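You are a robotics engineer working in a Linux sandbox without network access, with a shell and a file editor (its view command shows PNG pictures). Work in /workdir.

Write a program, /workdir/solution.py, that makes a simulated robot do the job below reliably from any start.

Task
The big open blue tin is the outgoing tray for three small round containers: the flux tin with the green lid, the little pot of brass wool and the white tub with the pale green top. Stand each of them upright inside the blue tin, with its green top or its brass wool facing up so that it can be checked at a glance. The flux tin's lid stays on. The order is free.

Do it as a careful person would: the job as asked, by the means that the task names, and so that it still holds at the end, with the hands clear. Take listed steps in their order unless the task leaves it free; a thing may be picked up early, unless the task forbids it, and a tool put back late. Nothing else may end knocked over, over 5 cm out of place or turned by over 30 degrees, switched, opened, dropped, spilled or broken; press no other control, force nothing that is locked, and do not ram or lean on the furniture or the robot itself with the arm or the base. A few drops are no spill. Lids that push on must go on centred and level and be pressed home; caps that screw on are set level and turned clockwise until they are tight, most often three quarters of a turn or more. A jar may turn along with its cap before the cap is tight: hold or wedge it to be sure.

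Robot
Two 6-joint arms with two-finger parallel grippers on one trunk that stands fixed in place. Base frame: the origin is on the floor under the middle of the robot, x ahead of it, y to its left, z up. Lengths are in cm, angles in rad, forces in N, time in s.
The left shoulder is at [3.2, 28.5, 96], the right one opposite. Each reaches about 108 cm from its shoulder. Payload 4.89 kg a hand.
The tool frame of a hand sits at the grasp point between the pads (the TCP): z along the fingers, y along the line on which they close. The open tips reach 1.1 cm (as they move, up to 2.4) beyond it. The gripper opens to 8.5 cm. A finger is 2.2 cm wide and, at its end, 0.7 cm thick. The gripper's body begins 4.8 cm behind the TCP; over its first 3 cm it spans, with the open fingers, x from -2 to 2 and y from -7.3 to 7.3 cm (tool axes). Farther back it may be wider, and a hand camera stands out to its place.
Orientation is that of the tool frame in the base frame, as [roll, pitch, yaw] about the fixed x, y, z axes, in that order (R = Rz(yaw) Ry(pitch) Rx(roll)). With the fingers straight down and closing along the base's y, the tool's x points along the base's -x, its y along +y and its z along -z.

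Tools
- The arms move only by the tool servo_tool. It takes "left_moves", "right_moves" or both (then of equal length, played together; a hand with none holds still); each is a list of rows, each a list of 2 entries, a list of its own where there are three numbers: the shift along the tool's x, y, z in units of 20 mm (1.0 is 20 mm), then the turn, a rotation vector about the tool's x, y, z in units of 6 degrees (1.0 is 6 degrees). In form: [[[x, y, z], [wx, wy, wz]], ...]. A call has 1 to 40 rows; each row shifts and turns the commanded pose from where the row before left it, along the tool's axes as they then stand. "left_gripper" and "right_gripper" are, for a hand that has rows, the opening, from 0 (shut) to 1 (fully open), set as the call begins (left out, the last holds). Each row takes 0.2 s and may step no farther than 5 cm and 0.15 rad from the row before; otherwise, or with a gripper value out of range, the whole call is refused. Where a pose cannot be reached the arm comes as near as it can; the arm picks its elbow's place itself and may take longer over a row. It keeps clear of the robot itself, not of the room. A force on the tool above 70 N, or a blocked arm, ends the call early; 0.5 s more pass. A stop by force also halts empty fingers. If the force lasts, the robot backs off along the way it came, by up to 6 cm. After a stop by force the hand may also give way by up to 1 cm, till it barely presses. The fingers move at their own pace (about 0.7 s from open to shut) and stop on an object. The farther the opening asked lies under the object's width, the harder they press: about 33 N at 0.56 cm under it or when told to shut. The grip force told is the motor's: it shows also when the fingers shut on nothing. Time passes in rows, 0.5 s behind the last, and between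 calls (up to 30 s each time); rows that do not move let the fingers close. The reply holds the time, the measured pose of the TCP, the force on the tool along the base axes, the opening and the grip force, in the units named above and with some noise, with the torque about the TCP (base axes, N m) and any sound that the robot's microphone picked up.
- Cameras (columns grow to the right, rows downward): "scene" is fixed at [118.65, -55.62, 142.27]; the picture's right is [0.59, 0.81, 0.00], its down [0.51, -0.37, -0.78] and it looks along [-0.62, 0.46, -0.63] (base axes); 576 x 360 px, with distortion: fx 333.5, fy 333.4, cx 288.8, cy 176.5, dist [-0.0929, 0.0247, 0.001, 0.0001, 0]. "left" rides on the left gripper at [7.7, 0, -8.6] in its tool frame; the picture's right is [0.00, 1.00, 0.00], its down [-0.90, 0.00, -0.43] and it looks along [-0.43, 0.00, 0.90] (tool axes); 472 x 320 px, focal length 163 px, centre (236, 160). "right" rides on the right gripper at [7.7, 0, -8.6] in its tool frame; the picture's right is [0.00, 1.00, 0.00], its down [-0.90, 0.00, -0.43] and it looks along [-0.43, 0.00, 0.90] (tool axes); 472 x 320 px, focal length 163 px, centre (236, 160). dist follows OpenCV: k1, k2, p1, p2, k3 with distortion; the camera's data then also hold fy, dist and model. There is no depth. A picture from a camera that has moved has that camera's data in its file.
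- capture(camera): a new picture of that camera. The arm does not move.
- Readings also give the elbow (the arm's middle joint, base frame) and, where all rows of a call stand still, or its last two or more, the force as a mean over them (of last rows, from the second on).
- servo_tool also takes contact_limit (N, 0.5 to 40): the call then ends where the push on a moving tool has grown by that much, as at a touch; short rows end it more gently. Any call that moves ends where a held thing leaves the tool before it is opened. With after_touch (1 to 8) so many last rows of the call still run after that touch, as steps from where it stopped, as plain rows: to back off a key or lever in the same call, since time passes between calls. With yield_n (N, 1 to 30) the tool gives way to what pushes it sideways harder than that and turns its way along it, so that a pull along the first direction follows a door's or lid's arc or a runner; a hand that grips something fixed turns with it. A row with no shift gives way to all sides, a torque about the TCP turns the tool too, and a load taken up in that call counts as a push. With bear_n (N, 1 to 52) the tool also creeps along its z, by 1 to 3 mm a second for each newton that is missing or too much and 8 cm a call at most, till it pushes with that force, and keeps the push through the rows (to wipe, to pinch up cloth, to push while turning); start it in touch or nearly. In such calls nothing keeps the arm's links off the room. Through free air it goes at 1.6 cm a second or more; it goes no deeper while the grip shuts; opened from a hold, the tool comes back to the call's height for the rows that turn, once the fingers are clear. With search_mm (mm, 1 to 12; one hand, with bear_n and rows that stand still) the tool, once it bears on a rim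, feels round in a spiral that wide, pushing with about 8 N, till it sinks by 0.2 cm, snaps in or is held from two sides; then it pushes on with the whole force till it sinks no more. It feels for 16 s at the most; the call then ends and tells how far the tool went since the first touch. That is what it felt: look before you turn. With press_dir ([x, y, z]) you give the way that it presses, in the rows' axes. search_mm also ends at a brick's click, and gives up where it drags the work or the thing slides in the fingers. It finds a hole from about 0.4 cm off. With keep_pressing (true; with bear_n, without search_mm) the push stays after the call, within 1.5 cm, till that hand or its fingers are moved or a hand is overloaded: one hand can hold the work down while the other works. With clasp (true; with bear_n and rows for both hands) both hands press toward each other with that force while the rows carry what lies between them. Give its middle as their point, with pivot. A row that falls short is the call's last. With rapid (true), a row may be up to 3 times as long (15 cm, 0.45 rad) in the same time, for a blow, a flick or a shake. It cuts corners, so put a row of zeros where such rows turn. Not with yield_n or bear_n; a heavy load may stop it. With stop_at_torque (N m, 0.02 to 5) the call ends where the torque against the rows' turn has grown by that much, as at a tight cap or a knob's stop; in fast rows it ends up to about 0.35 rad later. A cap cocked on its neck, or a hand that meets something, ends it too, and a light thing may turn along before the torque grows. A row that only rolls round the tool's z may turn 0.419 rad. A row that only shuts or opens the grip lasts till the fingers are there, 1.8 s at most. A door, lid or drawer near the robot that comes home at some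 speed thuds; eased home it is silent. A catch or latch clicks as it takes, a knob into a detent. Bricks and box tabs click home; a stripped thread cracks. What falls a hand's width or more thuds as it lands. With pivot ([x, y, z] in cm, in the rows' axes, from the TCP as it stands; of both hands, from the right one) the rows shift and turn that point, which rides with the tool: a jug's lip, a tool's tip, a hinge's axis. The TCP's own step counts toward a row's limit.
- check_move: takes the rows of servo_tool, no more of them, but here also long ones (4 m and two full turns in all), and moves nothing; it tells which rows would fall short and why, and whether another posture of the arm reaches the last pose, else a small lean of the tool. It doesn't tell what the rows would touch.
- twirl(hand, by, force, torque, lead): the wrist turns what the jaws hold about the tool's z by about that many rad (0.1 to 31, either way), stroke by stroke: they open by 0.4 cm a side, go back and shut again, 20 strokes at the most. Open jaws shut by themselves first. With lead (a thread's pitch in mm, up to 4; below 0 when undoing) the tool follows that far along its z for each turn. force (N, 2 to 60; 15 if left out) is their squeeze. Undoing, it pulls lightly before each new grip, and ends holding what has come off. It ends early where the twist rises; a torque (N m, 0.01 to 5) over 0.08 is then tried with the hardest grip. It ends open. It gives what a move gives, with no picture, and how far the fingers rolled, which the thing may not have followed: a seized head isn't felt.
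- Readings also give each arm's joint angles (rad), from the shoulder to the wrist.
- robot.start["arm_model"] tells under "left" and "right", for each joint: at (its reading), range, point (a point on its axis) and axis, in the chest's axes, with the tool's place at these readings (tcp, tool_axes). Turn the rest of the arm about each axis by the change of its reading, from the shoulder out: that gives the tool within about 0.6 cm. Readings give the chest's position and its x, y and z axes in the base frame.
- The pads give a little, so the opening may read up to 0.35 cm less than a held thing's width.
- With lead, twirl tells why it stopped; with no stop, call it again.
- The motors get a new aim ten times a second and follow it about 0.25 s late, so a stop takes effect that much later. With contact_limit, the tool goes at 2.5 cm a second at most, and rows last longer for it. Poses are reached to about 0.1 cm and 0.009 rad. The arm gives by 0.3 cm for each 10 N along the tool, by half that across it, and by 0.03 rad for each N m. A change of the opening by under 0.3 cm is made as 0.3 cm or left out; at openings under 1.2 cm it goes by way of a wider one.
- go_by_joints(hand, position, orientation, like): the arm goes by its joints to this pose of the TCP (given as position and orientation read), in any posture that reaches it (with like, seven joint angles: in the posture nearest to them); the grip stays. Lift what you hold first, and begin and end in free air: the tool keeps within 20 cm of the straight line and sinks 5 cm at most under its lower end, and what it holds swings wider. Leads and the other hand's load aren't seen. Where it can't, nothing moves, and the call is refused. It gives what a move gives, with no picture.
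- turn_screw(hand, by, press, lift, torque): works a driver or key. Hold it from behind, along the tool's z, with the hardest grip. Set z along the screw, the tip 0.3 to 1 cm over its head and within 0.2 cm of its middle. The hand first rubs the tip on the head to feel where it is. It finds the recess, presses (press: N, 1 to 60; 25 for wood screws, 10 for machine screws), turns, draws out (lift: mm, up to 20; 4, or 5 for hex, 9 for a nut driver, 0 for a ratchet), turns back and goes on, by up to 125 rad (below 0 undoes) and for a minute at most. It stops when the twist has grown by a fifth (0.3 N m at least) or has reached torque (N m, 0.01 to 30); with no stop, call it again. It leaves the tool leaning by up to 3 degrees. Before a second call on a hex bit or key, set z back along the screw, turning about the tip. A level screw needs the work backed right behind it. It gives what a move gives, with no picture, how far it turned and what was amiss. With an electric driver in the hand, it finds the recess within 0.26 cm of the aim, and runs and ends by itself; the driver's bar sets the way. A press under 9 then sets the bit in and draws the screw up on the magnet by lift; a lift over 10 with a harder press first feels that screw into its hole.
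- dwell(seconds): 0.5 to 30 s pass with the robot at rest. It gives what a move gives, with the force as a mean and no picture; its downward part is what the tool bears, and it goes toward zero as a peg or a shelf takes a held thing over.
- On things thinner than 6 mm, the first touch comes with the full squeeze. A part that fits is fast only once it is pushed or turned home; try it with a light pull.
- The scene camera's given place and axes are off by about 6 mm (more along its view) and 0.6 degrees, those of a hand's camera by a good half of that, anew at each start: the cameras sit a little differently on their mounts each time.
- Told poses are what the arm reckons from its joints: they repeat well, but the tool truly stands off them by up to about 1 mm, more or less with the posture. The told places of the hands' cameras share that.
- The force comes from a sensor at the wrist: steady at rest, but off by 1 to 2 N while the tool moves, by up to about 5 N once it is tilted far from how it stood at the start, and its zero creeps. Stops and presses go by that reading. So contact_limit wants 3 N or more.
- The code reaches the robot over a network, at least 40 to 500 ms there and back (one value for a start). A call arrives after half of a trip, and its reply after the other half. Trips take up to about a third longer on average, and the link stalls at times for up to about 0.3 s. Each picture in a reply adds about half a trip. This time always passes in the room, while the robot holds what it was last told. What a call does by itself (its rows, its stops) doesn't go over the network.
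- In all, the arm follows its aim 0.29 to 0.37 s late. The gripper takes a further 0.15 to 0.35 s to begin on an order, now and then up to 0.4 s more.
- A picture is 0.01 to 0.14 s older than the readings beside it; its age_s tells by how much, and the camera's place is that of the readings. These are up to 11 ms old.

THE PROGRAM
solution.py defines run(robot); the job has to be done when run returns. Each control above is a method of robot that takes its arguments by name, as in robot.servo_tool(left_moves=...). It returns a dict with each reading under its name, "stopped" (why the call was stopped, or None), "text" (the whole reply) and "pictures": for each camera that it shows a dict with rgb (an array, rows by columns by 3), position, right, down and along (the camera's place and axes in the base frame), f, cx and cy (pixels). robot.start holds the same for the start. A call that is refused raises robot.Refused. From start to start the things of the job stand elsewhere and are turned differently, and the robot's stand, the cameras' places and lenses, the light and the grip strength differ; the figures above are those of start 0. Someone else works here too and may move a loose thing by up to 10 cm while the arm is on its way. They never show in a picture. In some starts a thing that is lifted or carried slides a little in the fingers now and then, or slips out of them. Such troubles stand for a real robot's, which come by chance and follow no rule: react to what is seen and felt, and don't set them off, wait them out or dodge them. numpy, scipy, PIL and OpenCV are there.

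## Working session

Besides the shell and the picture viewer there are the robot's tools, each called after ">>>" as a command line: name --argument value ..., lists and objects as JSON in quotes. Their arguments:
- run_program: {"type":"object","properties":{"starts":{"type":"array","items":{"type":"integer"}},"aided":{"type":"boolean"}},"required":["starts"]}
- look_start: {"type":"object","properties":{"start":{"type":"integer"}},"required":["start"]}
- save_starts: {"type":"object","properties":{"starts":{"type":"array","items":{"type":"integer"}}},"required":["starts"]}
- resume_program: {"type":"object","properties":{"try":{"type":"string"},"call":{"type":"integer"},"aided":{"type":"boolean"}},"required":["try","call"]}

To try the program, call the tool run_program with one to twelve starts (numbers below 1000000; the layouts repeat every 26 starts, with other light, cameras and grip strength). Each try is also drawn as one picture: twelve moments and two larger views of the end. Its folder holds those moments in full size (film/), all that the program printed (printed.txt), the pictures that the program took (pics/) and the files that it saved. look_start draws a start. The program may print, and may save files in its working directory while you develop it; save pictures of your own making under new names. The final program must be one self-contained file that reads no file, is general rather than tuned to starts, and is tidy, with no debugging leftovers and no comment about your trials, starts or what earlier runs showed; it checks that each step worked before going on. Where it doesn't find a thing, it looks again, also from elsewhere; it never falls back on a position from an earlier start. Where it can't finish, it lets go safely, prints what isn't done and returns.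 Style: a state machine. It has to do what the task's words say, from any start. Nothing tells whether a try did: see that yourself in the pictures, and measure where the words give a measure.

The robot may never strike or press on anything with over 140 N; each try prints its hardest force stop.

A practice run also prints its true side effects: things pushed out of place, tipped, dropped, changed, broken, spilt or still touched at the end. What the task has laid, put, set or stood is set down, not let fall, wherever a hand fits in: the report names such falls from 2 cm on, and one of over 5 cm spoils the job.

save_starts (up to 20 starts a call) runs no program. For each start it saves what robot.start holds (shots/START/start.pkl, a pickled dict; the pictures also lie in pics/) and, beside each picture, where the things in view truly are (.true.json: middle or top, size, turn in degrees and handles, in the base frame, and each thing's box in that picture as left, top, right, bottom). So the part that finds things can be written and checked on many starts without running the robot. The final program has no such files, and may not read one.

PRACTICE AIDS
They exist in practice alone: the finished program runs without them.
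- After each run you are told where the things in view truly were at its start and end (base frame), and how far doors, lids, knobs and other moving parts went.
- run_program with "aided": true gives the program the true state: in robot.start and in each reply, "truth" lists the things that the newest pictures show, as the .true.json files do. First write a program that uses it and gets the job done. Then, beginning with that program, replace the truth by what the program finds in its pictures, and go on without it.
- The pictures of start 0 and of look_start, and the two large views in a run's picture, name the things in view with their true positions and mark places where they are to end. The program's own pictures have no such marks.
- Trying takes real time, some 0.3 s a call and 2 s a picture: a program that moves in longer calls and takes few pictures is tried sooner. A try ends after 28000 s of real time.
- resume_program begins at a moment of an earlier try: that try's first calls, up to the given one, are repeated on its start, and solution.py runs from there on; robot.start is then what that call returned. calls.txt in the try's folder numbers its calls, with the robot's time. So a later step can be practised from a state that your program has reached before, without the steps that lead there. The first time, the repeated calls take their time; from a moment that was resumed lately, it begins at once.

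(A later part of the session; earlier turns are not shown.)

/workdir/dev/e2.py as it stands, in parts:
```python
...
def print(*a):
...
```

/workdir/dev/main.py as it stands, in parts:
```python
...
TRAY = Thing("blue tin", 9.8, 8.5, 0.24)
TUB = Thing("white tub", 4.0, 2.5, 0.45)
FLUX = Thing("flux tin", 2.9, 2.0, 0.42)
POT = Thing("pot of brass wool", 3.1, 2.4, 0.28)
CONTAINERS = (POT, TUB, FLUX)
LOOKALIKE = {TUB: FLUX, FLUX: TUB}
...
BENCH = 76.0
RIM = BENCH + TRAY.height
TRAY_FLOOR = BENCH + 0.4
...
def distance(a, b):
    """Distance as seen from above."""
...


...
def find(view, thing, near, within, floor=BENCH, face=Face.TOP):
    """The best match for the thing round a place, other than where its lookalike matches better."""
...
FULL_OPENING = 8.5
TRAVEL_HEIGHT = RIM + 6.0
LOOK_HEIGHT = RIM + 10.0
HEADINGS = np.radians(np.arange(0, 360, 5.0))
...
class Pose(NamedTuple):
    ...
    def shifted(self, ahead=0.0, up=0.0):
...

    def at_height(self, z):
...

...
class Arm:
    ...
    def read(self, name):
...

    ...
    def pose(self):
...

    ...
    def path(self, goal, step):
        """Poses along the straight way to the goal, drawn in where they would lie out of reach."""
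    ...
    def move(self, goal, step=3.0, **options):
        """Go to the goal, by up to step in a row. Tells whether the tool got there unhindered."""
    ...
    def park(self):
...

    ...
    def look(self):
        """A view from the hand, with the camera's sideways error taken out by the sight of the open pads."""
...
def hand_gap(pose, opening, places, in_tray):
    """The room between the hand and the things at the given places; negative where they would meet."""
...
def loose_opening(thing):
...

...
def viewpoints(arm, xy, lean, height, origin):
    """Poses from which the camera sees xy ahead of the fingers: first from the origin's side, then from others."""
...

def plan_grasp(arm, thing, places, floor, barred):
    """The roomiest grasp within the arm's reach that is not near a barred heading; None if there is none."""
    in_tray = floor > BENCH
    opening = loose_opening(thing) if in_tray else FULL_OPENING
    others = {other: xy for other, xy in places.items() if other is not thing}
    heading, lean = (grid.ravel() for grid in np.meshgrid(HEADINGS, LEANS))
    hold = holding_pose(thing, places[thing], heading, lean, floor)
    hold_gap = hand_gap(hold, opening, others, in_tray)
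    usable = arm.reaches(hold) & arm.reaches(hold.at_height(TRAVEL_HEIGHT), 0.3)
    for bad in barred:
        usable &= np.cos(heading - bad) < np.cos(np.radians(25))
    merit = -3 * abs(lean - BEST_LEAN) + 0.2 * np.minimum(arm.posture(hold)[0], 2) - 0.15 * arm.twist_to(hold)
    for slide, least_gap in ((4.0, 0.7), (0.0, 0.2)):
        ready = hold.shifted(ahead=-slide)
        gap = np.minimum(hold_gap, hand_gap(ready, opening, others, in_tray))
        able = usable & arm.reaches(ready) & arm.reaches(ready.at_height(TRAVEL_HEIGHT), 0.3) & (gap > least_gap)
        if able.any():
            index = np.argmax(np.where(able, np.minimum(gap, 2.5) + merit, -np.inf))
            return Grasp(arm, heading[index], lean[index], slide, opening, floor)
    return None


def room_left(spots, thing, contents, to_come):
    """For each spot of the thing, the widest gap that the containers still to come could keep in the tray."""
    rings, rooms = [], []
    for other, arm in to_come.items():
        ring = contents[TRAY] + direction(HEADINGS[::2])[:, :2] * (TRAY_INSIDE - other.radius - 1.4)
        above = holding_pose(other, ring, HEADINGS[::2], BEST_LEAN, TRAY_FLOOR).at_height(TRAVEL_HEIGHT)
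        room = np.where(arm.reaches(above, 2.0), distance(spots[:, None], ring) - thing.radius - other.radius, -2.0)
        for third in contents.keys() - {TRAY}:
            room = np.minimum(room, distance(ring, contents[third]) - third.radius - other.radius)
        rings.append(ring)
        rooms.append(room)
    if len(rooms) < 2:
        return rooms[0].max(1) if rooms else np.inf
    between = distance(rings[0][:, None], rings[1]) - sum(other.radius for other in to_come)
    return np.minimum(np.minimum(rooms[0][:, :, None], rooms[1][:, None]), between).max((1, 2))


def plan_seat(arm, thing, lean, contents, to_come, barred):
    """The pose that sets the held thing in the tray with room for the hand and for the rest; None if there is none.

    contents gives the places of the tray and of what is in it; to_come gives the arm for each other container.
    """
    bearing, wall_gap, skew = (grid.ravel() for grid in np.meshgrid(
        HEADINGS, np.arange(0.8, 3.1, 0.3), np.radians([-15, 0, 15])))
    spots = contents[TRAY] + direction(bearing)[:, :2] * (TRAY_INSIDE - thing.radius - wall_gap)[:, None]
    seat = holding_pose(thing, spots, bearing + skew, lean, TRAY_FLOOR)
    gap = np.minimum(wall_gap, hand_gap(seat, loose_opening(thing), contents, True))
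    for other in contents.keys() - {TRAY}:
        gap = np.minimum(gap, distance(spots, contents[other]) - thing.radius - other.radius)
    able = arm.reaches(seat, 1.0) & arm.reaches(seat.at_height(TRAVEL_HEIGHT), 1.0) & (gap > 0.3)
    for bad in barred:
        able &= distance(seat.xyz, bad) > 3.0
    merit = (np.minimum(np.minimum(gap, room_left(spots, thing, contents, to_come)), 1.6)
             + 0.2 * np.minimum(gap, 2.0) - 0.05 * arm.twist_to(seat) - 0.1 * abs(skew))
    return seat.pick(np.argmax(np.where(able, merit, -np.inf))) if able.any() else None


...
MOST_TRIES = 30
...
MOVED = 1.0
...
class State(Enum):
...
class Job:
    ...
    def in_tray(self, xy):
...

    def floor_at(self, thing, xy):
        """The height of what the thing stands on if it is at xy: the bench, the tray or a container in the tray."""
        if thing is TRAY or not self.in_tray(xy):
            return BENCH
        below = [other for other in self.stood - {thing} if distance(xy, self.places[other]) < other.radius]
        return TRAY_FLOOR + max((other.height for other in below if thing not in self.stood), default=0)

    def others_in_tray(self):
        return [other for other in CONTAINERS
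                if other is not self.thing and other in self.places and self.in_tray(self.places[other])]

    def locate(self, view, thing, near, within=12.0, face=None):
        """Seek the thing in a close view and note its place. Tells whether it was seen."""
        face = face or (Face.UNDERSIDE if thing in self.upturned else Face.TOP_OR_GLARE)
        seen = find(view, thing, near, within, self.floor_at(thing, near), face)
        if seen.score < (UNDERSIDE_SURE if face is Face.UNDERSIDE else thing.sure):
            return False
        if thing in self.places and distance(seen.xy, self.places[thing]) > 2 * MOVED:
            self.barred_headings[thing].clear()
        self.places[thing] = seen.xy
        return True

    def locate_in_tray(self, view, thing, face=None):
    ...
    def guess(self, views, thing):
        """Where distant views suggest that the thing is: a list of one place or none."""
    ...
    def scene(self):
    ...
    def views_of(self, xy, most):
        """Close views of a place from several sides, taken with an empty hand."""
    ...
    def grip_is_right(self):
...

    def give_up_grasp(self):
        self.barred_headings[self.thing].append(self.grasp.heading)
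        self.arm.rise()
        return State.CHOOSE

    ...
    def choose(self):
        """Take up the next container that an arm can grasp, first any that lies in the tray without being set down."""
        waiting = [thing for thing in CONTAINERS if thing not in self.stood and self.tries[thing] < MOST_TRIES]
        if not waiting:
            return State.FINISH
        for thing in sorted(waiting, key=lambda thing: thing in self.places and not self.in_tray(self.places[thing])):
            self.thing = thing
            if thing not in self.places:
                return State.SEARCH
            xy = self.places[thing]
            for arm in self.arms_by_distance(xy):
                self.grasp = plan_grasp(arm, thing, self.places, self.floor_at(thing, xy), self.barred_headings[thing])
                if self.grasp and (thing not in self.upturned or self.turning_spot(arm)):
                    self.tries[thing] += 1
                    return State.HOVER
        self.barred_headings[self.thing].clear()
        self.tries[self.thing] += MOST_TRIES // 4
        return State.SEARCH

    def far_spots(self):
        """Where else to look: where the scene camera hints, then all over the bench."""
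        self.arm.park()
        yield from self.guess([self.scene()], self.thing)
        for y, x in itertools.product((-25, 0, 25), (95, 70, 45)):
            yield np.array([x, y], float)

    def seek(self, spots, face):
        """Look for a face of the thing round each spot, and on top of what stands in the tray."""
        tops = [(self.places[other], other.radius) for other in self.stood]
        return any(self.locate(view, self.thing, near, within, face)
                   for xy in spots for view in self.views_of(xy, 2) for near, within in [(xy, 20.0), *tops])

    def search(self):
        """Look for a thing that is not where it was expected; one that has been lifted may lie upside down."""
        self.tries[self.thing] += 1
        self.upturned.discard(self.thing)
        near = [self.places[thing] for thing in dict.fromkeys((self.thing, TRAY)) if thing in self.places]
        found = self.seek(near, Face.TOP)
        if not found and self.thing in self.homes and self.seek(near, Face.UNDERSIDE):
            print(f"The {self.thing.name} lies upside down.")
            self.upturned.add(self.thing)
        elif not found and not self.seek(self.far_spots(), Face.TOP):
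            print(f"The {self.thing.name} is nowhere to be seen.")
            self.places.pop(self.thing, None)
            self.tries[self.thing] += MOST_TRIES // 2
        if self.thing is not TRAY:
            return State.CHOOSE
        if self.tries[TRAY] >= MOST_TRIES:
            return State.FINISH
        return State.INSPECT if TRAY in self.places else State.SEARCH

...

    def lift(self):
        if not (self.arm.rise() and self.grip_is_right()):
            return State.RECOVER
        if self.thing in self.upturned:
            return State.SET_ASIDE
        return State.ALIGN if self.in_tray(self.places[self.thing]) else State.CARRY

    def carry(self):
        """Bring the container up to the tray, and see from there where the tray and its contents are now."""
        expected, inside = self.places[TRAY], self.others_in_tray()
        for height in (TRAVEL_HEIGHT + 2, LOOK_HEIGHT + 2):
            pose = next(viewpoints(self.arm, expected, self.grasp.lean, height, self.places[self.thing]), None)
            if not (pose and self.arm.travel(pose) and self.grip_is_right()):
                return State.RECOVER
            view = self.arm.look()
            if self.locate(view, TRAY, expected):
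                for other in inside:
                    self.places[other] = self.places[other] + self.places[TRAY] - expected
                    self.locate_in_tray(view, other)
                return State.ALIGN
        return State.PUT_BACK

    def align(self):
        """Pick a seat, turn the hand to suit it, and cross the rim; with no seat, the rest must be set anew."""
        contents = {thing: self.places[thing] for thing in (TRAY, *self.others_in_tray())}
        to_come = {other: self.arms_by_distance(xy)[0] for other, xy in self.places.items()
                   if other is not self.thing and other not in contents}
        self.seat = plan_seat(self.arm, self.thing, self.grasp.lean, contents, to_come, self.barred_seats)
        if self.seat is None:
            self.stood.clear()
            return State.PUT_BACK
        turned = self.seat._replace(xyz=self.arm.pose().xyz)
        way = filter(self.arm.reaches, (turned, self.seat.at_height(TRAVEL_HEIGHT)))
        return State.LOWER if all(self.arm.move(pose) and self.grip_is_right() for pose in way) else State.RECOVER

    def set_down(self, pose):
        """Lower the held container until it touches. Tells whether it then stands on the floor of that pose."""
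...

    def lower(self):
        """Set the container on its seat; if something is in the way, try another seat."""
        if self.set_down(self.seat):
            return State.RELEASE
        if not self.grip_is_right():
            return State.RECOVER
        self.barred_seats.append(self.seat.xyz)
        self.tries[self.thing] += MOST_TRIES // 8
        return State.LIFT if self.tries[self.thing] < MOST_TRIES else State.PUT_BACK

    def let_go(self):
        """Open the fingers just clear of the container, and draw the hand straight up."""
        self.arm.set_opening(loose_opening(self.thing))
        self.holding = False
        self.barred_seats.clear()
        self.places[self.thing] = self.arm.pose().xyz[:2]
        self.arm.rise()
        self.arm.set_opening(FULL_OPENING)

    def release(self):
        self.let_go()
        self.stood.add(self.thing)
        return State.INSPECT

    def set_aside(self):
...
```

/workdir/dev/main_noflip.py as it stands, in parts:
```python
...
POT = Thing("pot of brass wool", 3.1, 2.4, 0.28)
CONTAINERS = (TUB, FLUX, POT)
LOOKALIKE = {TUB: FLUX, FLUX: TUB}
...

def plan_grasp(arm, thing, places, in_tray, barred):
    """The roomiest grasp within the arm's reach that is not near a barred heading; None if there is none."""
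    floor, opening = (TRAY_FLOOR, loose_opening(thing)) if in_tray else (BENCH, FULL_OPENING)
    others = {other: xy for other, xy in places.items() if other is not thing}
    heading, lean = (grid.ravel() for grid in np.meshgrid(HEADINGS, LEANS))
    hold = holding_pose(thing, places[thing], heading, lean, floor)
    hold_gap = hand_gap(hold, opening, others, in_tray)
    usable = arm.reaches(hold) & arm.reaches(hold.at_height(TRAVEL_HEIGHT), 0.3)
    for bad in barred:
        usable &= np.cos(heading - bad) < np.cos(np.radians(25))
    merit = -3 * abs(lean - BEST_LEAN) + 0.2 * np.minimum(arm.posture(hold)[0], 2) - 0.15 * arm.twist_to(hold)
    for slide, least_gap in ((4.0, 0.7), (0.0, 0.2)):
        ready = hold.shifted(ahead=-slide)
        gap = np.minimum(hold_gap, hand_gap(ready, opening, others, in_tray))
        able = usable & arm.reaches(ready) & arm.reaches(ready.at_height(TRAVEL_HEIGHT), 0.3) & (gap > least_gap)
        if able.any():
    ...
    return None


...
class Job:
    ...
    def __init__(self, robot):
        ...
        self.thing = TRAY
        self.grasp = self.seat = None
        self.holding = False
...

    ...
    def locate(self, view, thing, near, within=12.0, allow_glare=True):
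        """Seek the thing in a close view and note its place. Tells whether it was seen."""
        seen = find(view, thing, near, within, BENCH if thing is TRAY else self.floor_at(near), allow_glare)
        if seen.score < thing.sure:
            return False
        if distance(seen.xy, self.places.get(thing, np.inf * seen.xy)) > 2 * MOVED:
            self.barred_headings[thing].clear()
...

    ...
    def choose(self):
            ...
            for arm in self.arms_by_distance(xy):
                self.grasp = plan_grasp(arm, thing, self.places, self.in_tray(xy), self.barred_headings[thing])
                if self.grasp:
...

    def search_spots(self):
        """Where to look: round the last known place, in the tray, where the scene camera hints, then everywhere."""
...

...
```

View /workdir/v/a.png

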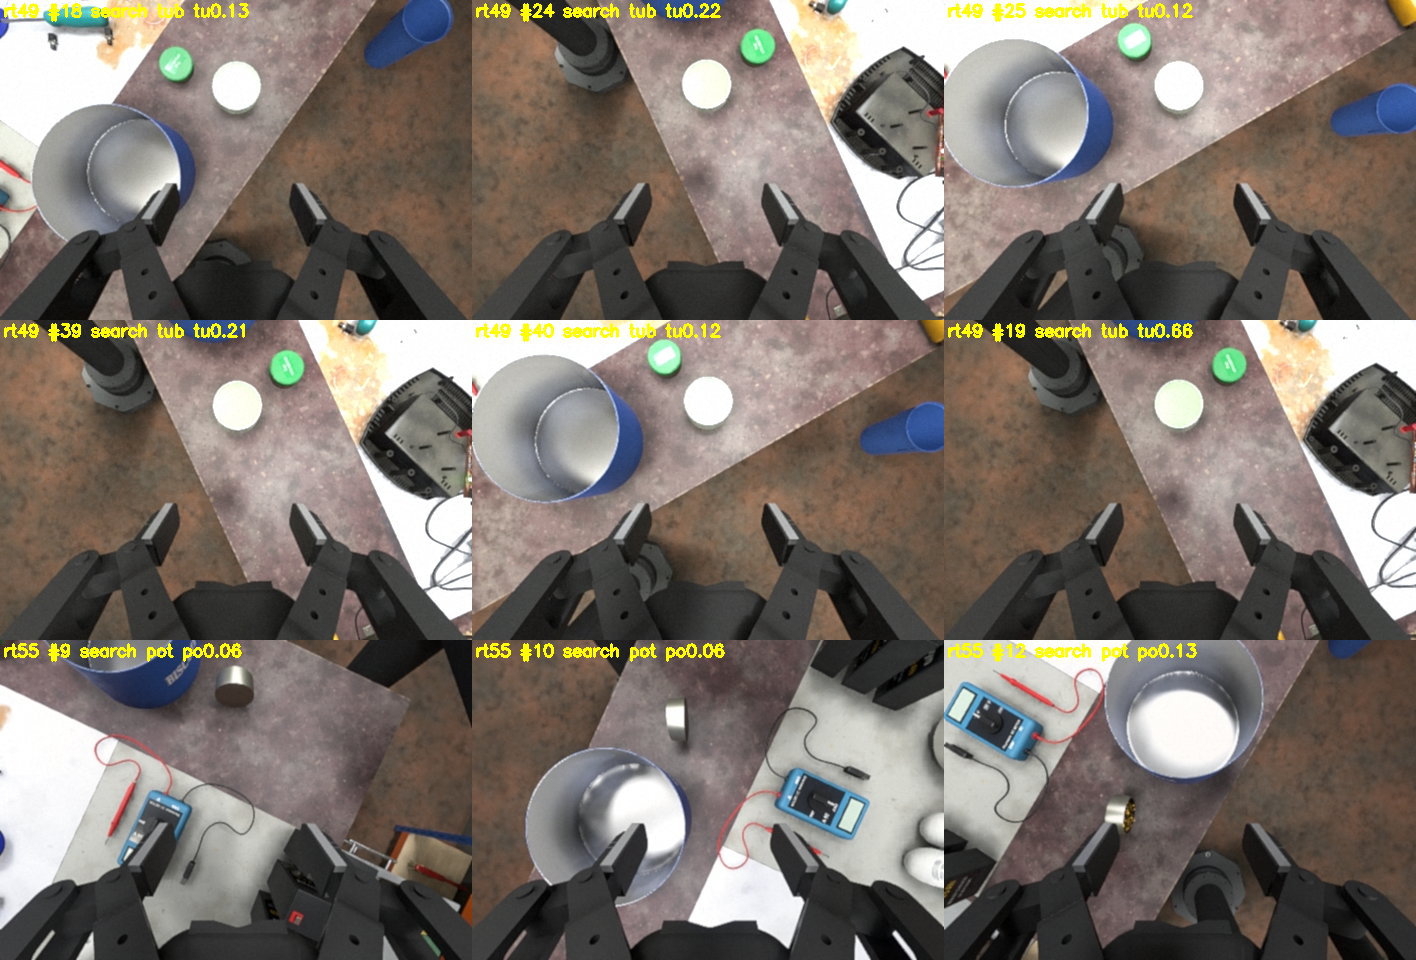

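```bash
cd /workdir; cp dev/main.py dev/main_flip.py; cp dev/main_noflip.py dev/main.py; python3 - <<'EOF'
s=open('dev/main.py').read()
def rep(a,b,n=1):
    global s
    assert s.count(a)==n,(s.count(a),a)
    s=s.replace(a,b)
def between(a,b,new):
    global s
    i=s.index(a); j=s.index(b,i); s=s[:i]+new+s[j:]
rep("CONTAINERS = (TUB, FLUX, POT)","CONTAINERS = (POT, TUB, FLUX)")
rep("TRAVEL_HEIGHT = RIM + 6.0\n","SKIM_HEIGHT = BENCH + 7.0\nTRAVEL_HEIGHT = RIM + 6.0\n")
rep('''def plan_grasp(arm, thing, places, in_tray, barred):''','''def plan_grasp(arm, thing, places, floor, barred):''')
rep('''    floor, opening = (TRAY_FLOOR, loose_opening(thing)) if in_tray else (BENCH, FULL_OPENING)
''','''    in_tray = floor > BENCH
    opening = loose_opening(thing) if in_tray else FULL_OPENING
''')
rep('''def room_left(''','''def carrying_height(arm, thing, goal, places):
    """The lowest height at which the hand and the container in it clear the other things on the way to the goal."""
    way = arm.path(goal, 1.5)
    others = {other: xy for other, xy in places.items() if other is not thing}
    if distance(way.xyz[-1:], places[TRAY]).min() > TRAY.radius + thing.radius + 1.0:
        for height in np.arange(SKIM_HEIGHT, TRAVEL_HEIGHT):
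            if hand_gap(way.at_height(height), 2 * thing.radius, others, False).min() > 1.2:
                return height
    return TRAVEL_HEIGHT


def room_left('''.replace("way.xyz[-1:]","way.xyz"))
rep('''    for bad in barred:
        able &= distance(seat.xyz, bad) > 3.0
''','')
rep('''- 0.1 * abs(skew))
''','''- 0.1 * abs(skew)
             - sum(distance(seat.xyz, bad) < 3.0 for bad in barred))
''')
between("    def floor_at(","    def others_in_tray",'''    def floor_at(self, thing, xy):
        """The height of what the thing stands on if it is at xy: the bench, the tray or a container in the tray."""
        if thing is TRAY or not self.in_tray(xy):
            return BENCH
        below = [other for other in self.stood if distance(xy, self.places[other]) < other.radius]
        return TRAY_FLOOR + (below[0].height if below and thing not in self.stood else 0.0)

''')
rep('''        seen = find(view, thing, near, within, BENCH if thing is TRAY else self.floor_at(near), allow_glare)
''','''        seen = find(view, thing, near, within, self.floor_at(thing, near), allow_glare)
''')
rep("if distance(seen.xy, self.places.get(thing, np.inf * seen.xy)) > 2 * MOVED:","if thing in self.places and distance(seen.xy, self.places[thing]) > 2 * MOVED:")
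rep("self.grasp = plan_grasp(arm, thing, self.places, self.in_tray(xy), self.barred_headings[thing])","self.grasp = plan_grasp(arm, thing, self.places, self.floor_at(thing, xy), self.barred_headings[thing])")
between("    def search_spots(","        if self.thing is not TRAY:",'''    def far_spots(self):
        """Where else to look: where the scene camera hints, then all over the bench."""
        self.arm.park()
        yield from self.guess([self.scene()], self.thing)
        for y, x in itertools.product((-25, 0, 25), (95, 70, 45)):
            yield np.array([x, y], float)

    def seek(self, spots, allow_glare=False):
        """Look for the thing round each spot, and on top of what stands in the tray. Tells whether it was found."""
        tops = [(self.places[other], other.radius) for other in self.stood]
        return any(self.locate(view, self.thing, near, within, allow_glare)
                   for xy in spots for view in self.views_of(xy, 2) for near, within in [(xy, 20.0), *tops])

    def search(self):
        """Look for a thing that is not where it was expected: round its last place, in the tray, then farther off."""
        self.tries[self.thing] += 1
        spots = [self.places[thing] for thing in dict.fromkeys((self.thing, TRAY)) if thing in self.places]
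        if not (self.seek(spots) or self.seek(spots, allow_glare=True) or self.seek(self.far_spots())):
            print(f"The {self.thing.name} is nowhere to be seen standing upright.")
            self.places.pop(self.thing, None)
            self.tries[self.thing] += MOST_TRIES // 2
''')
between("    def lift(self):","    def align(self):",'''    def lift(self):
        """Lift the container just enough to carry it, so that it cannot fall far; higher if the tray may have moved."""
        tray, height = self.places[TRAY], TRAVEL_HEIGHT
        if self.in_tray(self.places[self.thing]):
            return State.ALIGN if self.move_held(self.arm.pose().at_height(height), 1.5) else State.RECOVER
        self.lookout = next(viewpoints(self.arm, tray, self.grasp.lean, height + 2, self.places[self.thing]), None)
        if self.lookout is None:
            return State.PUT_BACK
        seen = find(self.scene(), TRAY, tray, 12.0)
        if seen.score > TRAY.sure and distance(seen.xy, tray) < 2.5 * MOVED:
            height = carrying_height(self.arm, self.thing, self.lookout, self.places)
        return State.CARRY if self.move_held(self.arm.pose().at_height(height), 1.5) else State.RECOVER

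    def carry(self):
        """Bring the container up to the tray, raise it, and see where the tray and its contents are now."""
        expected, inside = self.places[TRAY], self.others_in_tray()
        if not self.move_held(self.lookout.at_height(self.arm.pose().xyz[2])):
            return State.RECOVER
        for up in (0.0, 4.0):
            if not self.move_held(self.lookout.shifted(up=up), 1.5):
                return State.RECOVER
            view = self.arm.look()
            if self.locate(view, TRAY, expected):
                for other in inside:
                    self.places[other] = self.places[other] + self.places[TRAY] - expected
                    self.locate_in_tray(view, other)
                return State.ALIGN
        return State.PUT_BACK

''')
rep("if all(self.arm.move(pose) and self.grip_is_right() for pose in way) else","if all(self.move_held(pose) for pose in way) else")
rep('''    def give_up_grasp(self):''','''    def move_held(self, goal, step=3.0):
        """Tells whether the hand got to the goal with the container still in it."""
        return self.arm.move(goal, step) and self.grip_is_right()

    def give_up_grasp(self):''')
between("    def lower(self):","    def let_go",'''    def lower(self):
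        """Set the container on its seat, or note that something is in the way there."""
        if self.set_down(self.seat):
            return State.RELEASE
        if self.grip_is_right():
            self.barred_seats.append(self.seat.xyz)
            self.tries[self.thing] += MOST_TRIES // 4
        return State.RECOVER

''')
rep("        self.barred_seats.clear()\n","")
rep("        self.stood.add(self.thing)\n","        self.stood.add(self.thing)\n        self.barred_seats.clear()\n")
rep("self.grasp = self.seat = None","self.grasp = self.lookout = self.seat = None")
open('dev/main.py','w').write(s)
EOF
awk 'length>120' dev/main.py; cat dev/main.py dev/spy.py > solution.py;  python3 -c "import solution"
python3 - <<'EOF'
import re,glob,numpy as np
sc={}
for f in glob.glob('/workdir/runs/011_*/trace.txt'):
    st=None
    for l in open(f):
        if l[0].isupper(): st=l.split()[0]
        m=re.match(r'\s+find (\w+) within (\d+) score ([\d.]+)',l)
        if m and m[1]=='tray' and st!='SURVEY': sc.setdefault(st,[]).append(float(m[3]))
for k,v in sc.items(): print(k,len(v),np.percentile(v,[0,5,25,50,100]))
EOF
```

```text
INSPECT 22 [0.41   0.4105 0.46   0.5    0.63  ]
CARRY 49 [0.42  0.444 0.47  0.49  0.56 ]
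```

>>> run_program --starts '[55,49,48,57,58,59,60,61]' --aided true

```text
start 55: the program ran to its end; ended at 186 s after 95 calls; force stops 0; side effects: none; picture: runs/012_start55/film.png
truly, at the start (base frame, cm): flux tin middle [93.3, -12.7, 76.9], turned -45.0 degrees; spares tin middle [69.5, -2.1, 80.2], turned -138.0 degrees; brass wool tip cleaner middle [54.0, 21.1, 77.2], turned 1.0 degrees; tub of degreasing paste middle [99.5, -22.3, 77.2], turned -113.0 degrees; brass wool middle [54.0, 21.1, 78.1], slid to -0.0 (shut 0.0, open 1.1); six volt battery middle [54.4, 39.6, 81.3], turned -48.0 degrees; black meter lead middle [66.6, 28.8, 76.3]; six volt battery middle [59.0, 43.6, 81.3], turned -44.0 degrees; voltmeter dial middle [76.8, 27.3, 79.3], turned to 0.0 degrees (shut 0.0, open 90.0); six volt battery middle [63.5, 47.5, 81.3], turned -40.0 degrees; blue voltmeter middle [77.8, 28.3, 77.4], turned -45.0 degrees; black meter clip middle [75.3, 36.4, 76.6], turned -45.0 degrees; red meter lead middle [77.7, 14.6, 76.3]; red meter probe middle [83.0, 22.9, 76.6], turned -135.0 degrees; bulb cap middle [88.7, 45.6, 84.9], turned -45.0 degrees; flux tin lid middle [93.3, -12.7, 77.6], turned -45.0 degrees
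truly, at the end (base frame, cm): flux tin middle [64.2, -2.2, 77.3], turned 75.0 degrees; spares tin middle [69.5, -2.1, 80.2], turned -138.0 degrees; brass wool tip cleaner middle [71.1, -7.0, 77.6], turned 106.0 degrees; tub of degreasing paste middle [71.1, 1.8, 77.6], turned -108.0 degrees; six volt battery middle [54.4, 39.6, 81.3], turned -48.0 degrees; six volt battery middle [59.0, 43.6, 81.3], turned -44.0 degrees; six volt battery middle [63.5, 47.5, 81.3], turned -40.0 degrees; black meter lead middle [66.6, 28.8, 76.3]; voltmeter dial middle [76.8, 27.3, 79.3], turned to 0.0 degrees (shut 0.0, open 90.0); black meter clip middle [75.3, 36.4, 76.6], turned -45.0 degrees; blue voltmeter middle [77.8, 28.3, 77.4], turned -45.0 degrees
truly, parts that move: brass wool slides from 0 (shut) to 11 (open) mm: -0 at the start, -0 to -0 on the way, -0 at the end; voltmeter dial turns from 0 (shut) to 90 (open) degrees: 0 at the start, 0 to 0 on the way, 0 at the end; new power switch button slides from 0 (shut) to 3 (open) mm: -0 at the start, -0 to -0 on the way, -0 at the end; worn power switch button slides from 0 (shut) to 3 (open) mm: -0 at the start, -0 to -0 on the way, -0 at the end
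surv insp h d OK OK OK choo fini

start 49: the program ran to its end; ended at 187 s after 98 calls; force stops 0; side effects: none; picture: runs/012_start49/film.png
truly, at the start (base frame, cm): flux tin middle [89.8, -16.3, 76.9], turned -45.0 degrees; spares tin middle [72.3, -6.4, 80.2], turned 136.0 degrees; brass wool tip cleaner middle [54.4, 8.2, 77.2], turned 37.0 degrees; tub of degreasing paste middle [84.1, -25.8, 77.2], turned -112.0 degrees; brass wool middle [54.4, 8.2, 78.1], slid to -0.0 (shut 0.0, open 1.1); black meter lead middle [63.0, 25.3, 76.3]; voltmeter dial middle [73.3, 23.8, 79.3], turned to 0.0 degrees (shut 0.0, open 90.0); six volt battery middle [50.9, 36.1, 81.3], turned -48.0 degrees; six volt battery middle [55.4, 40.0, 81.3], turned -44.0 degrees; blue voltmeter middle [74.2, 24.7, 77.4], turned -45.0 degrees; red meter lead middle [74.2, 11.1, 76.3]; black meter clip middle [71.7, 32.8, 76.6], turned -45.0 degrees; red meter probe middle [79.4, 19.3, 76.6], turned -135.0 degrees; six volt battery middle [60.0, 44.0, 81.3], turned -40.0 degrees; flux tin lid middle [89.8, -16.3, 77.6], turned -45.0 degrees; unfinished LED bulb middle [89.7, 37.5, 80.9], turned -45.0 degrees
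truly, at the end (base frame, cm): flux tin middle [67.7, -9.3, 77.3], turned 80.0 degrees; spares tin middle [72.3, -6.4, 80.2], turned 136.0 degrees; brass wool tip cleaner middle [76.0, -10.0, 77.6], turned 151.0 degrees; tub of degreasing paste middle [72.0, -2.7, 77.6], turned -123.0 degrees; six volt battery middle [50.9, 36.1, 81.3], turned -48.0 degrees; six volt battery middle [55.4, 40.0, 81.3], turned -44.0 degrees; six volt battery middle [60.0, 44.0, 81.3], turned -40.0 degrees; black meter lead middle [63.0, 25.3, 76.3]; black meter clip middle [71.7, 32.8, 76.6], turned -45.0 degrees; voltmeter dial middle [73.3, 23.8, 79.3], turned to 0.0 degrees (shut 0.0, open 90.0); blue voltmeter middle [74.2, 24.7, 77.4], turned -45.0 degrees; flux tin lid middle [67.7, -9.3, 78.0], turned 80.0 degrees
truly, parts that move: brass wool slides from 0 (shut) to 11 (open) mm: -0 at the start, -0 to -0 on the way, -0 at the end; voltmeter dial turns from 0 (shut) to 90 (open) degrees: 0 at the start, 0 to 0 on the way, 0 at the end; new power switch button slides from 0 (shut) to 3 (open) mm: -0 at the start, -0 to -0 on the way, -0 at the end
surv insp OK h d h OK OK choo fini

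start 48: the program ran to its end; ended at 215 s after 127 calls; force stops 0; side effects: none; picture: runs/012_start48/film.png
truly, at the start (base frame, cm): flux tin middle [86.3, -12.7, 76.9], turned -45.0 degrees; spares tin middle [59.7, 2.8, 80.2], turned -61.0 degrees; brass wool tip cleaner middle [46.8, 17.0, 77.2], turned 176.0 degrees; tub of degreasing paste middle [89.6, -36.5, 77.2], turned 179.0 degrees; brass wool middle [46.8, 17.0, 78.1], slid to -0.0 (shut 0.0, open 1.1); black meter lead middle [59.5, 28.9, 76.3]; voltmeter dial middle [69.7, 27.3, 79.3], turned to 0.0 degrees (shut 0.0, open 90.0); red meter lead middle [70.7, 14.6, 76.3]; six volt battery middle [47.4, 39.6, 81.3], turned -48.0 degrees; blue voltmeter middle [70.7, 28.3, 77.4], turned -45.0 degrees; red meter probe middle [75.9, 22.9, 76.6], turned -135.0 degrees; six volt battery middle [51.9, 43.6, 81.3], turned -44.0 degrees; black meter clip middle [68.2, 36.4, 76.6], turned -45.0 degrees; six volt battery middle [56.4, 47.5, 81.3], turned -40.0 degrees; flux tin lid middle [86.3, -12.7, 77.6], turned -45.0 degrees
truly, at the end (base frame, cm): flux tin middle [54.7, 0.5, 77.3], turned 40.0 degrees; spares tin middle [59.7, 2.8, 80.2], turned -61.0 degrees; brass wool tip cleaner middle [62.6, -1.3, 77.6], turned -90.0 degrees; tub of degreasing paste middle [60.3, 6.3, 77.6], turned 137.0 degrees; six volt battery middle [47.4, 39.6, 81.3], turned -48.0 degrees; six volt battery middle [51.9, 43.6, 81.3], turned -44.0 degrees; six volt battery middle [56.4, 47.5, 81.3], turned -40.0 degrees; black meter lead middle [59.5, 28.9, 76.3]; voltmeter dial middle [69.7, 27.3, 79.3], turned to 0.0 degrees (shut 0.0, open 90.0); black meter clip middle [68.2, 36.4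, 76.6], turned -45.0 degrees; blue voltmeter middle [70.7, 28.3, 77.4], turned -45.0 degrees; red meter lead middle [70.7, 14.6, 76.3]; red meter probe middle [75.9, 22.9, 76.6], turned -135.0 degrees; flux tin lid middle [54.7, 0.5, 78.0], turned 40.0 degrees; bulb cap middle [81.7, 45.6, 84.9], turned -45.0 degrees; brass wool middle [62.6, -1.3, 78.5], slid to -0.0 (shut 0.0, open 1.1)
truly, parts that move: brass wool slides from 0 (shut) to 11 (open) mm: -0 at the start, -0 to -0 on the way, -0 at the end; voltmeter dial turns from 0 (shut) to 90 (open) degrees: 0 at the start, 0 to 0 on the way, 0 at the end; new power switch button slides from 0 (shut) to 3 (open) mm: -0 at the start, -0 to -0 on the way, -0 at the end
The white tub slipped out of the fingers.
surv insp d d OK h G carr alig lowe reco sear G alig lowe rele insp h OK choo fini

start 57: the program ran to its end; ended at 196 s after 98 calls; force stops 0; side effects: none; picture: runs/012_start57/film.png
truly, at the start (base frame, cm): flux tin middle [93.3, -12.7, 76.9], turned -45.0 degrees; spares tin middle [73.6, -8.0, 80.2], turned -36.0 degrees; brass wool tip cleaner middle [57.2, 7.7, 77.2], turned 55.0 degrees; tub of degreasing paste middle [92.0, -36.5, 77.2], turned 149.0 degrees; brass wool middle [57.2, 7.7, 78.1], slid to -0.0 (shut 0.0, open 1.1); red meter lead middle [77.7, 14.6, 76.3]; black meter lead middle [66.6, 28.9, 76.3]; voltmeter dial middle [76.8, 27.3, 79.3], turned to 0.0 degrees (shut 0.0, open 90.0); blue voltmeter middle [77.8, 28.3, 77.4], turned -45.0 degrees; red meter probe middle [83.0, 22.9, 76.6], turned -135.0 degrees; six volt battery middle [54.4, 39.6, 81.3], turned -48.0 degrees; six volt battery middle [59.0, 43.6, 81.3], turned -44.0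 degrees; black meter clip middle [75.3, 36.4, 76.6], turned -45.0 degrees; six volt battery middle [63.5, 47.5, 81.3], turned -40.0 degrees
truly, at the end (base frame, cm): flux tin middle [68.9, -10.5, 77.3], turned 81.0 degrees; spares tin middle [73.6, -8.0, 80.2], turned -36.0 degrees; brass wool tip cleaner middle [77.1, -11.7, 77.6], turned 167.0 degrees; tub of degreasing paste middle [73.9, -4.0, 77.6], turned 131.0 degrees; six volt battery middle [54.4, 39.6, 81.3], turned -48.0 degrees; six volt battery middle [59.0, 43.6, 81.3], turned -44.0 degrees; six volt battery middle [63.5, 47.5, 81.3], turned -40.0 degrees; black meter lead middle [66.6, 28.9, 76.3]; voltmeter dial middle [76.8, 27.3, 79.3], turned to 0.0 degrees (shut 0.0, open 90.0); black meter clip middle [75.3, 36.4, 76.6], turned -45.0 degrees; flux tin lid middle [68.9, -10.5, 78.0], turned 81.0 degrees; blue voltmeter middle [77.8, 28.3, 77.4], turned -45.0 degrees
truly, parts that move: brass wool slides from 0 (shut) to 11 (open) mm: -0 at the start, -0 to -0 on the way, -0 at the end; voltmeter dial turns from 0 (shut) to 90 (open) degrees: 0 at the start, 0 to 0 on the way, 0 at the end; new power switch button slides from 0 (shut) to 3 (open) mm: -0 at the start, -0 to -0 on the way, -0 at the end; torch slider slides from 0 (shut) to 7 (open) mm: 0 at the start, 0 to 0 on the way, 0 at the end
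surv insp d OK h OK OK choo fini

start 58: the program ran to its end; ended at 192 s after 97 calls; force stops 0; side effects: none; picture: runs/012_start58/film.png
truly, at the start (base frame, cm): flux tin middle [86.3, -12.7, 76.9], turned -45.0 degrees; spares tin middle [68.2, -6.8, 80.2], turned -135.0 degrees; brass wool tip cleaner middle [50.7, 20.7, 77.2], turned 153.0 degrees; tub of degreasing paste middle [81.4, -23.8, 77.2], turned 96.0 degrees; brass wool middle [50.7, 20.7, 78.1], slid to -0.0 (shut 0.0, open 1.1); voltmeter dial middle [69.7, 27.3, 79.3], turned to 0.0 degrees (shut 0.0, open 90.0); black meter lead middle [59.5, 28.9, 76.3]; red meter lead middle [70.7, 14.6, 76.3]; blue voltmeter middle [70.7, 28.3, 77.4], turned -45.0 degrees; red meter probe middle [75.9, 22.9, 76.6], turned -135.0 degrees; six volt battery middle [47.4, 39.6, 81.3], turned -48.0 degrees; black meter clip middle [68.2, 36.4, 76.6], turned -45.0 degrees; six volt battery middle [51.9, 43.6, 81.3], turned -44.0 degrees; six volt battery middle [56.4, 47.5, 81.3], turned -40.0 degrees; bulb cap middle [81.7, 45.6, 84.9], turned -45.0 degrees; bulb cap middle [86.2, 41.1, 84.9], turned -45.0 degrees
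truly, at the end (base frame, cm): flux tin middle [72.7, -3.5, 77.3], turned -125.0 degrees; spares tin middle [68.2, -6.8, 80.2], turned -135.0 degrees; brass wool tip cleaner middle [70.4, -11.5, 77.6], turned -92.0 degrees; tub of degreasing paste middle [64.4, -5.9, 77.6], turned 120.0 degrees; six volt battery middle [47.4, 39.6, 81.3], turned -48.0 degrees; six volt battery middle [51.9, 43.6, 81.3], turned -44.0 degrees; six volt battery middle [56.4, 47.5, 81.3], turned -40.0 degrees; black meter lead middle [59.5, 28.9, 76.3]; voltmeter dial middle [69.7, 27.3, 79.3], turned to 0.0 degrees (shut 0.0, open 90.0); black meter clip middle [68.2, 36.4, 76.6], turned -45.0 degrees; blue voltmeter middle [70.7, 28.3, 77.4], turned -45.0 degrees; brass wool middle [70.4, -11.5, 78.5], slid to -0.0 (shut 0.0, open 1.1); red meter lead middle [70.7, 14.6, 76.3]; red meter probe middle [75.9, 22.9, 76.6], turned -135.0 degrees; bulb cap middle [81.7, 45.6, 84.9], turned -45.0 degrees
truly, parts that move: brass wool slides from 0 (shut) to 11 (open) mm: -0 at the start, -0 to -0 on the way, -0 at the end; voltmeter dial turns from 0 (shut) to 90 (open) degrees: 0 at the start, 0 to 0 on the way, 0 at the end; new power switch button slides from 0 (shut) to 3 (open) mm: -0 at the start, -0 to -0 on the way, -0 at the end
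surv insp h OK h d OK OK choo fini

start 59: the program ran to its end; ended at 167 s after 89 calls; force stops 0; side effects: none; picture: runs/012_start59/film.png
truly, at the start (base frame, cm): flux tin middle [96.9, -9.2, 76.9], turned -45.0 degrees; spares tin middle [75.6, 4.6, 80.2], turned -132.0 degrees; brass wool tip cleaner middle [58.5, 28.9, 77.2], turned -106.0 degrees; tub of degreasing paste middle [106.8, -22.7, 77.2], turned 51.0 degrees; voltmeter dial middle [80.3, 30.8, 79.3], turned to 0.0 degrees (shut 0.0, open 90.0); brass wool middle [58.5, 28.9, 78.1], slid to -0.0 (shut 0.0, open 1.1); black meter lead middle [70.1, 32.4, 76.3]; blue voltmeter middle [81.3, 31.8, 77.4], turned -45.0 degrees; red meter lead middle [81.3, 18.1, 76.3]; six volt battery middle [58.0, 43.1, 81.3], turned -48.0 degrees; red meter probe middle [86.5, 26.4, 76.6], turned -135.0 degrees; black meter clip middle [78.8, 39.9, 76.6], turned -45.0 degrees; six volt battery middle [62.5, 47.1, 81.3], turned -44.0 degrees; six volt battery middle [67.0, 51.1, 81.3], turned -40.0 degrees; bulb cap middle [92.3, 49.1, 84.9], turned -45.0 degrees; bulb cap middle [96.8, 44.6, 84.9], turned -45.0 degrees
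truly, at the end (base frame, cm): flux tin middle [80.2, 7.8, 77.3], turned -81.0 degrees; spares tin middle [75.6, 4.6, 80.2], turned -132.0 degrees; brass wool tip cleaner middle [77.9, 0.7, 77.6], turned 14.0 degrees; tub of degreasing paste middle [72.1, 6.8, 77.6], turned -174.0 degrees; six volt battery middle [58.0, 43.1, 81.3], turned -48.0 degrees; six volt battery middle [62.5, 47.1, 81.3], turned -44.0 degrees; six volt battery middle [67.0, 51.1, 81.3], turned -40.0 degrees; black meter lead middle [70.1, 32.4, 76.3]; voltmeter dial middle [80.3, 30.8, 79.3], turned to 0.0 degrees (shut 0.0, open 90.0)
truly, parts that move: voltmeter dial turns from 0 (shut) to 90 (open) degrees: 0 at the start, 0 to 0 on the way, 0 at the end; brass wool slides from 0 (shut) to 11 (open) mm: -0 at the start, -0 to -0 on the way, -0 at the end; new power switch button slides from 0 (shut) to 3 (open) mm: -0 at the start, -0 to -0 on the way, -0 at the end; worn power switch button slides from 0 (shut) to 3 (open) mm: -0 at the start, -0 to -0 on the way, -0 at the end
surv insp OK h OK OK choo fini

start 60: the program ran to its end; ended at 164 s after 87 calls; force stops 0; side effects: none; picture: runs/012_start60/film.png
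truly, at the start (base frame, cm): flux tin middle [93.3, -12.7, 76.9], turned -45.0 degrees; spares tin middle [73.5, -3.1, 80.2], turned 33.0 degrees; brass wool tip cleaner middle [52.9, 8.5, 77.2], turned 126.0 degrees; tub of degreasing paste middle [93.3, -33.7, 77.2], turned 24.0 degrees; brass wool middle [52.9, 8.5, 78.1], slid to -0.0 (shut 0.0, open 1.1); six volt battery middle [54.4, 39.6, 81.3], turned -48.0 degrees; black meter lead middle [66.6, 28.8, 76.3]; six volt battery middle [59.0, 43.6, 81.3], turned -44.0 degrees; voltmeter dial middle [76.8, 27.3, 79.3], turned to 0.0 degrees (shut 0.0, open 90.0); red meter lead middle [77.7, 14.6, 76.3]; blue voltmeter middle [77.8, 28.3, 77.4], turned -45.0 degrees; six volt battery middle [63.5, 47.5, 81.3], turned -40.0 degrees; red meter probe middle [83.0, 22.9, 76.6], turned -135.0 degrees; black meter clip middle [75.3, 36.4, 76.6], turned -45.0 degrees
truly, at the end (base frame, cm): flux tin middle [69.7, -6.8, 77.3], turned 85.0 degrees; spares tin middle [73.5, -3.1, 80.2], turned 33.0 degrees; brass wool tip cleaner middle [77.5, -6.1, 77.6], turned -114.0 degrees; tub of degreasing paste middle [72.5, 0.6, 77.6], turned 29.0 degrees; six volt battery middle [54.4, 39.6, 81.3], turned -48.0 degrees; six volt battery middle [59.0, 43.6, 81.3], turned -44.0 degrees; six volt battery middle [63.5, 47.5, 81.3], turned -40.0 degrees; black meter lead middle [66.6, 28.8, 76.3]; voltmeter dial middle [76.8, 27.3, 79.3], turned to 0.0 degrees (shut 0.0, open 90.0); black meter clip middle [75.3, 36.4, 76.6], turned -45.0 degrees; blue voltmeter middle [77.8, 28.3, 77.4], turned -45.0 degrees; flux tin lid middle [69.7, -6.8, 78.0], turned 85.0 degrees
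truly, parts that move: brass wool slides from 0 (shut) to 11 (open) mm: -0 at the start, -0 to -0 on the way, -0 at the end; voltmeter dial turns from 0 (shut) to 90 (open) degrees: 0 at the start, 0 to 0 on the way, 0 at the end; new power switch button slides from 0 (shut) to 3 (open) mm: -0 at the start, -0 to -0 on the way, -0 at the end
surv insp h OK OK OK choo fini

start 61: the program ran to its end; ended at 215 s after 119 calls; force stops 0; side effects: none; picture: runs/012_start61/film.png
truly, at the start (base frame, cm): flux tin middle [89.8, -16.3, 76.9], turned -45.0 degrees; spares tin middle [68.9, -12.4, 80.2], turned -41.0 degrees; brass wool tip cleaner middle [59.9, 10.5, 77.2], turned -83.0 degrees; tub of degreasing paste middle [95.7, -40.4, 77.2], turned -35.0 degrees; brass wool middle [59.9, 10.5, 78.1], slid to -0.0 (shut 0.0, open 1.1); black meter lead middle [63.0, 25.3, 76.3]; red meter lead middle [74.2, 11.1, 76.3]; voltmeter dial middle [73.3, 23.8, 79.3], turned to 0.0 degrees (shut 0.0, open 90.0); six volt battery middle [50.9, 36.1, 81.3], turned -48.0 degrees; blue voltmeter middle [74.2, 24.7, 77.4], turned -45.0 degrees; red meter probe middle [79.4, 19.3, 76.6], turned -135.0 degrees; six volt battery middle [55.4, 40.0, 81.3], turned -44.0 degrees; flux tin lid middle [89.8, -16.3, 77.6], turned -45.0 degrees; black meter clip middle [71.7, 32.8, 76.6], turned -45.0 degrees; six volt battery middle [60.0, 44.0, 81.3], turned -40.0 degrees
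truly, at the end (base frame, cm): flux tin middle [63.5, -12.7, 77.3], turned 81.0 degrees; spares tin middle [68.9, -12.4, 80.2], turned -42.0 degrees; brass wool tip cleaner middle [70.2, -17.3, 77.6], turned 21.0 degrees; tub of degreasing paste middle [70.8, -9.0, 77.6], turned -5.0 degrees; six volt battery middle [50.9, 36.1, 81.3], turned -48.0 degrees; six volt battery middle [55.4, 40.0, 81.3], turned -44.0 degrees; six volt battery middle [60.0, 44.0, 81.3], turned -40.0 degrees; black meter lead middle [63.0, 25.3, 76.3]; flux tin lid middle [63.5, -12.7, 78.0], turned 81.0 degrees; black meter clip middle [71.7, 32.8, 76.6], turned -45.0 degrees; voltmeter dial middle [73.3, 23.8, 79.3], turned to 0.0 degrees (shut 0.0, open 90.0); brass wool middle [70.2, -17.3, 78.5], slid to -0.0 (shut 0.0, open 1.1); blue voltmeter middle [74.2, 24.7, 77.4], turned -45.0 degrees
truly, parts that move: brass wool slides from 0 (shut) to 11 (open) mm: -0 at the start, -0 to -0 on the way, -0 at the end; voltmeter dial turns from 0 (shut) to 90 (open) degrees: 0 at the start, 0 to 0 on the way, 0 at the end; new power switch button slides from 0 (shut) to 3 (open) mm: -0 at the start, -0 to -0 on the way, -0 at the end; torch slider slides from 0 (shut) to 7 (open) mm: 0 at the start, 0 to 0 on the way, 0 at the end; worn power switch button slides from 0 (shut) to 3 (open) mm: -0 at the start, -0 to -0 on the way, -0 at the end; soldering iron switch turns from -12 (shut) to 12 (open) degrees: -12 at the start, -12 to -12 on the way, -12 at the end
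surv insp OK G carr alig lowe reco put_ insp h h OK OK choo fini
```

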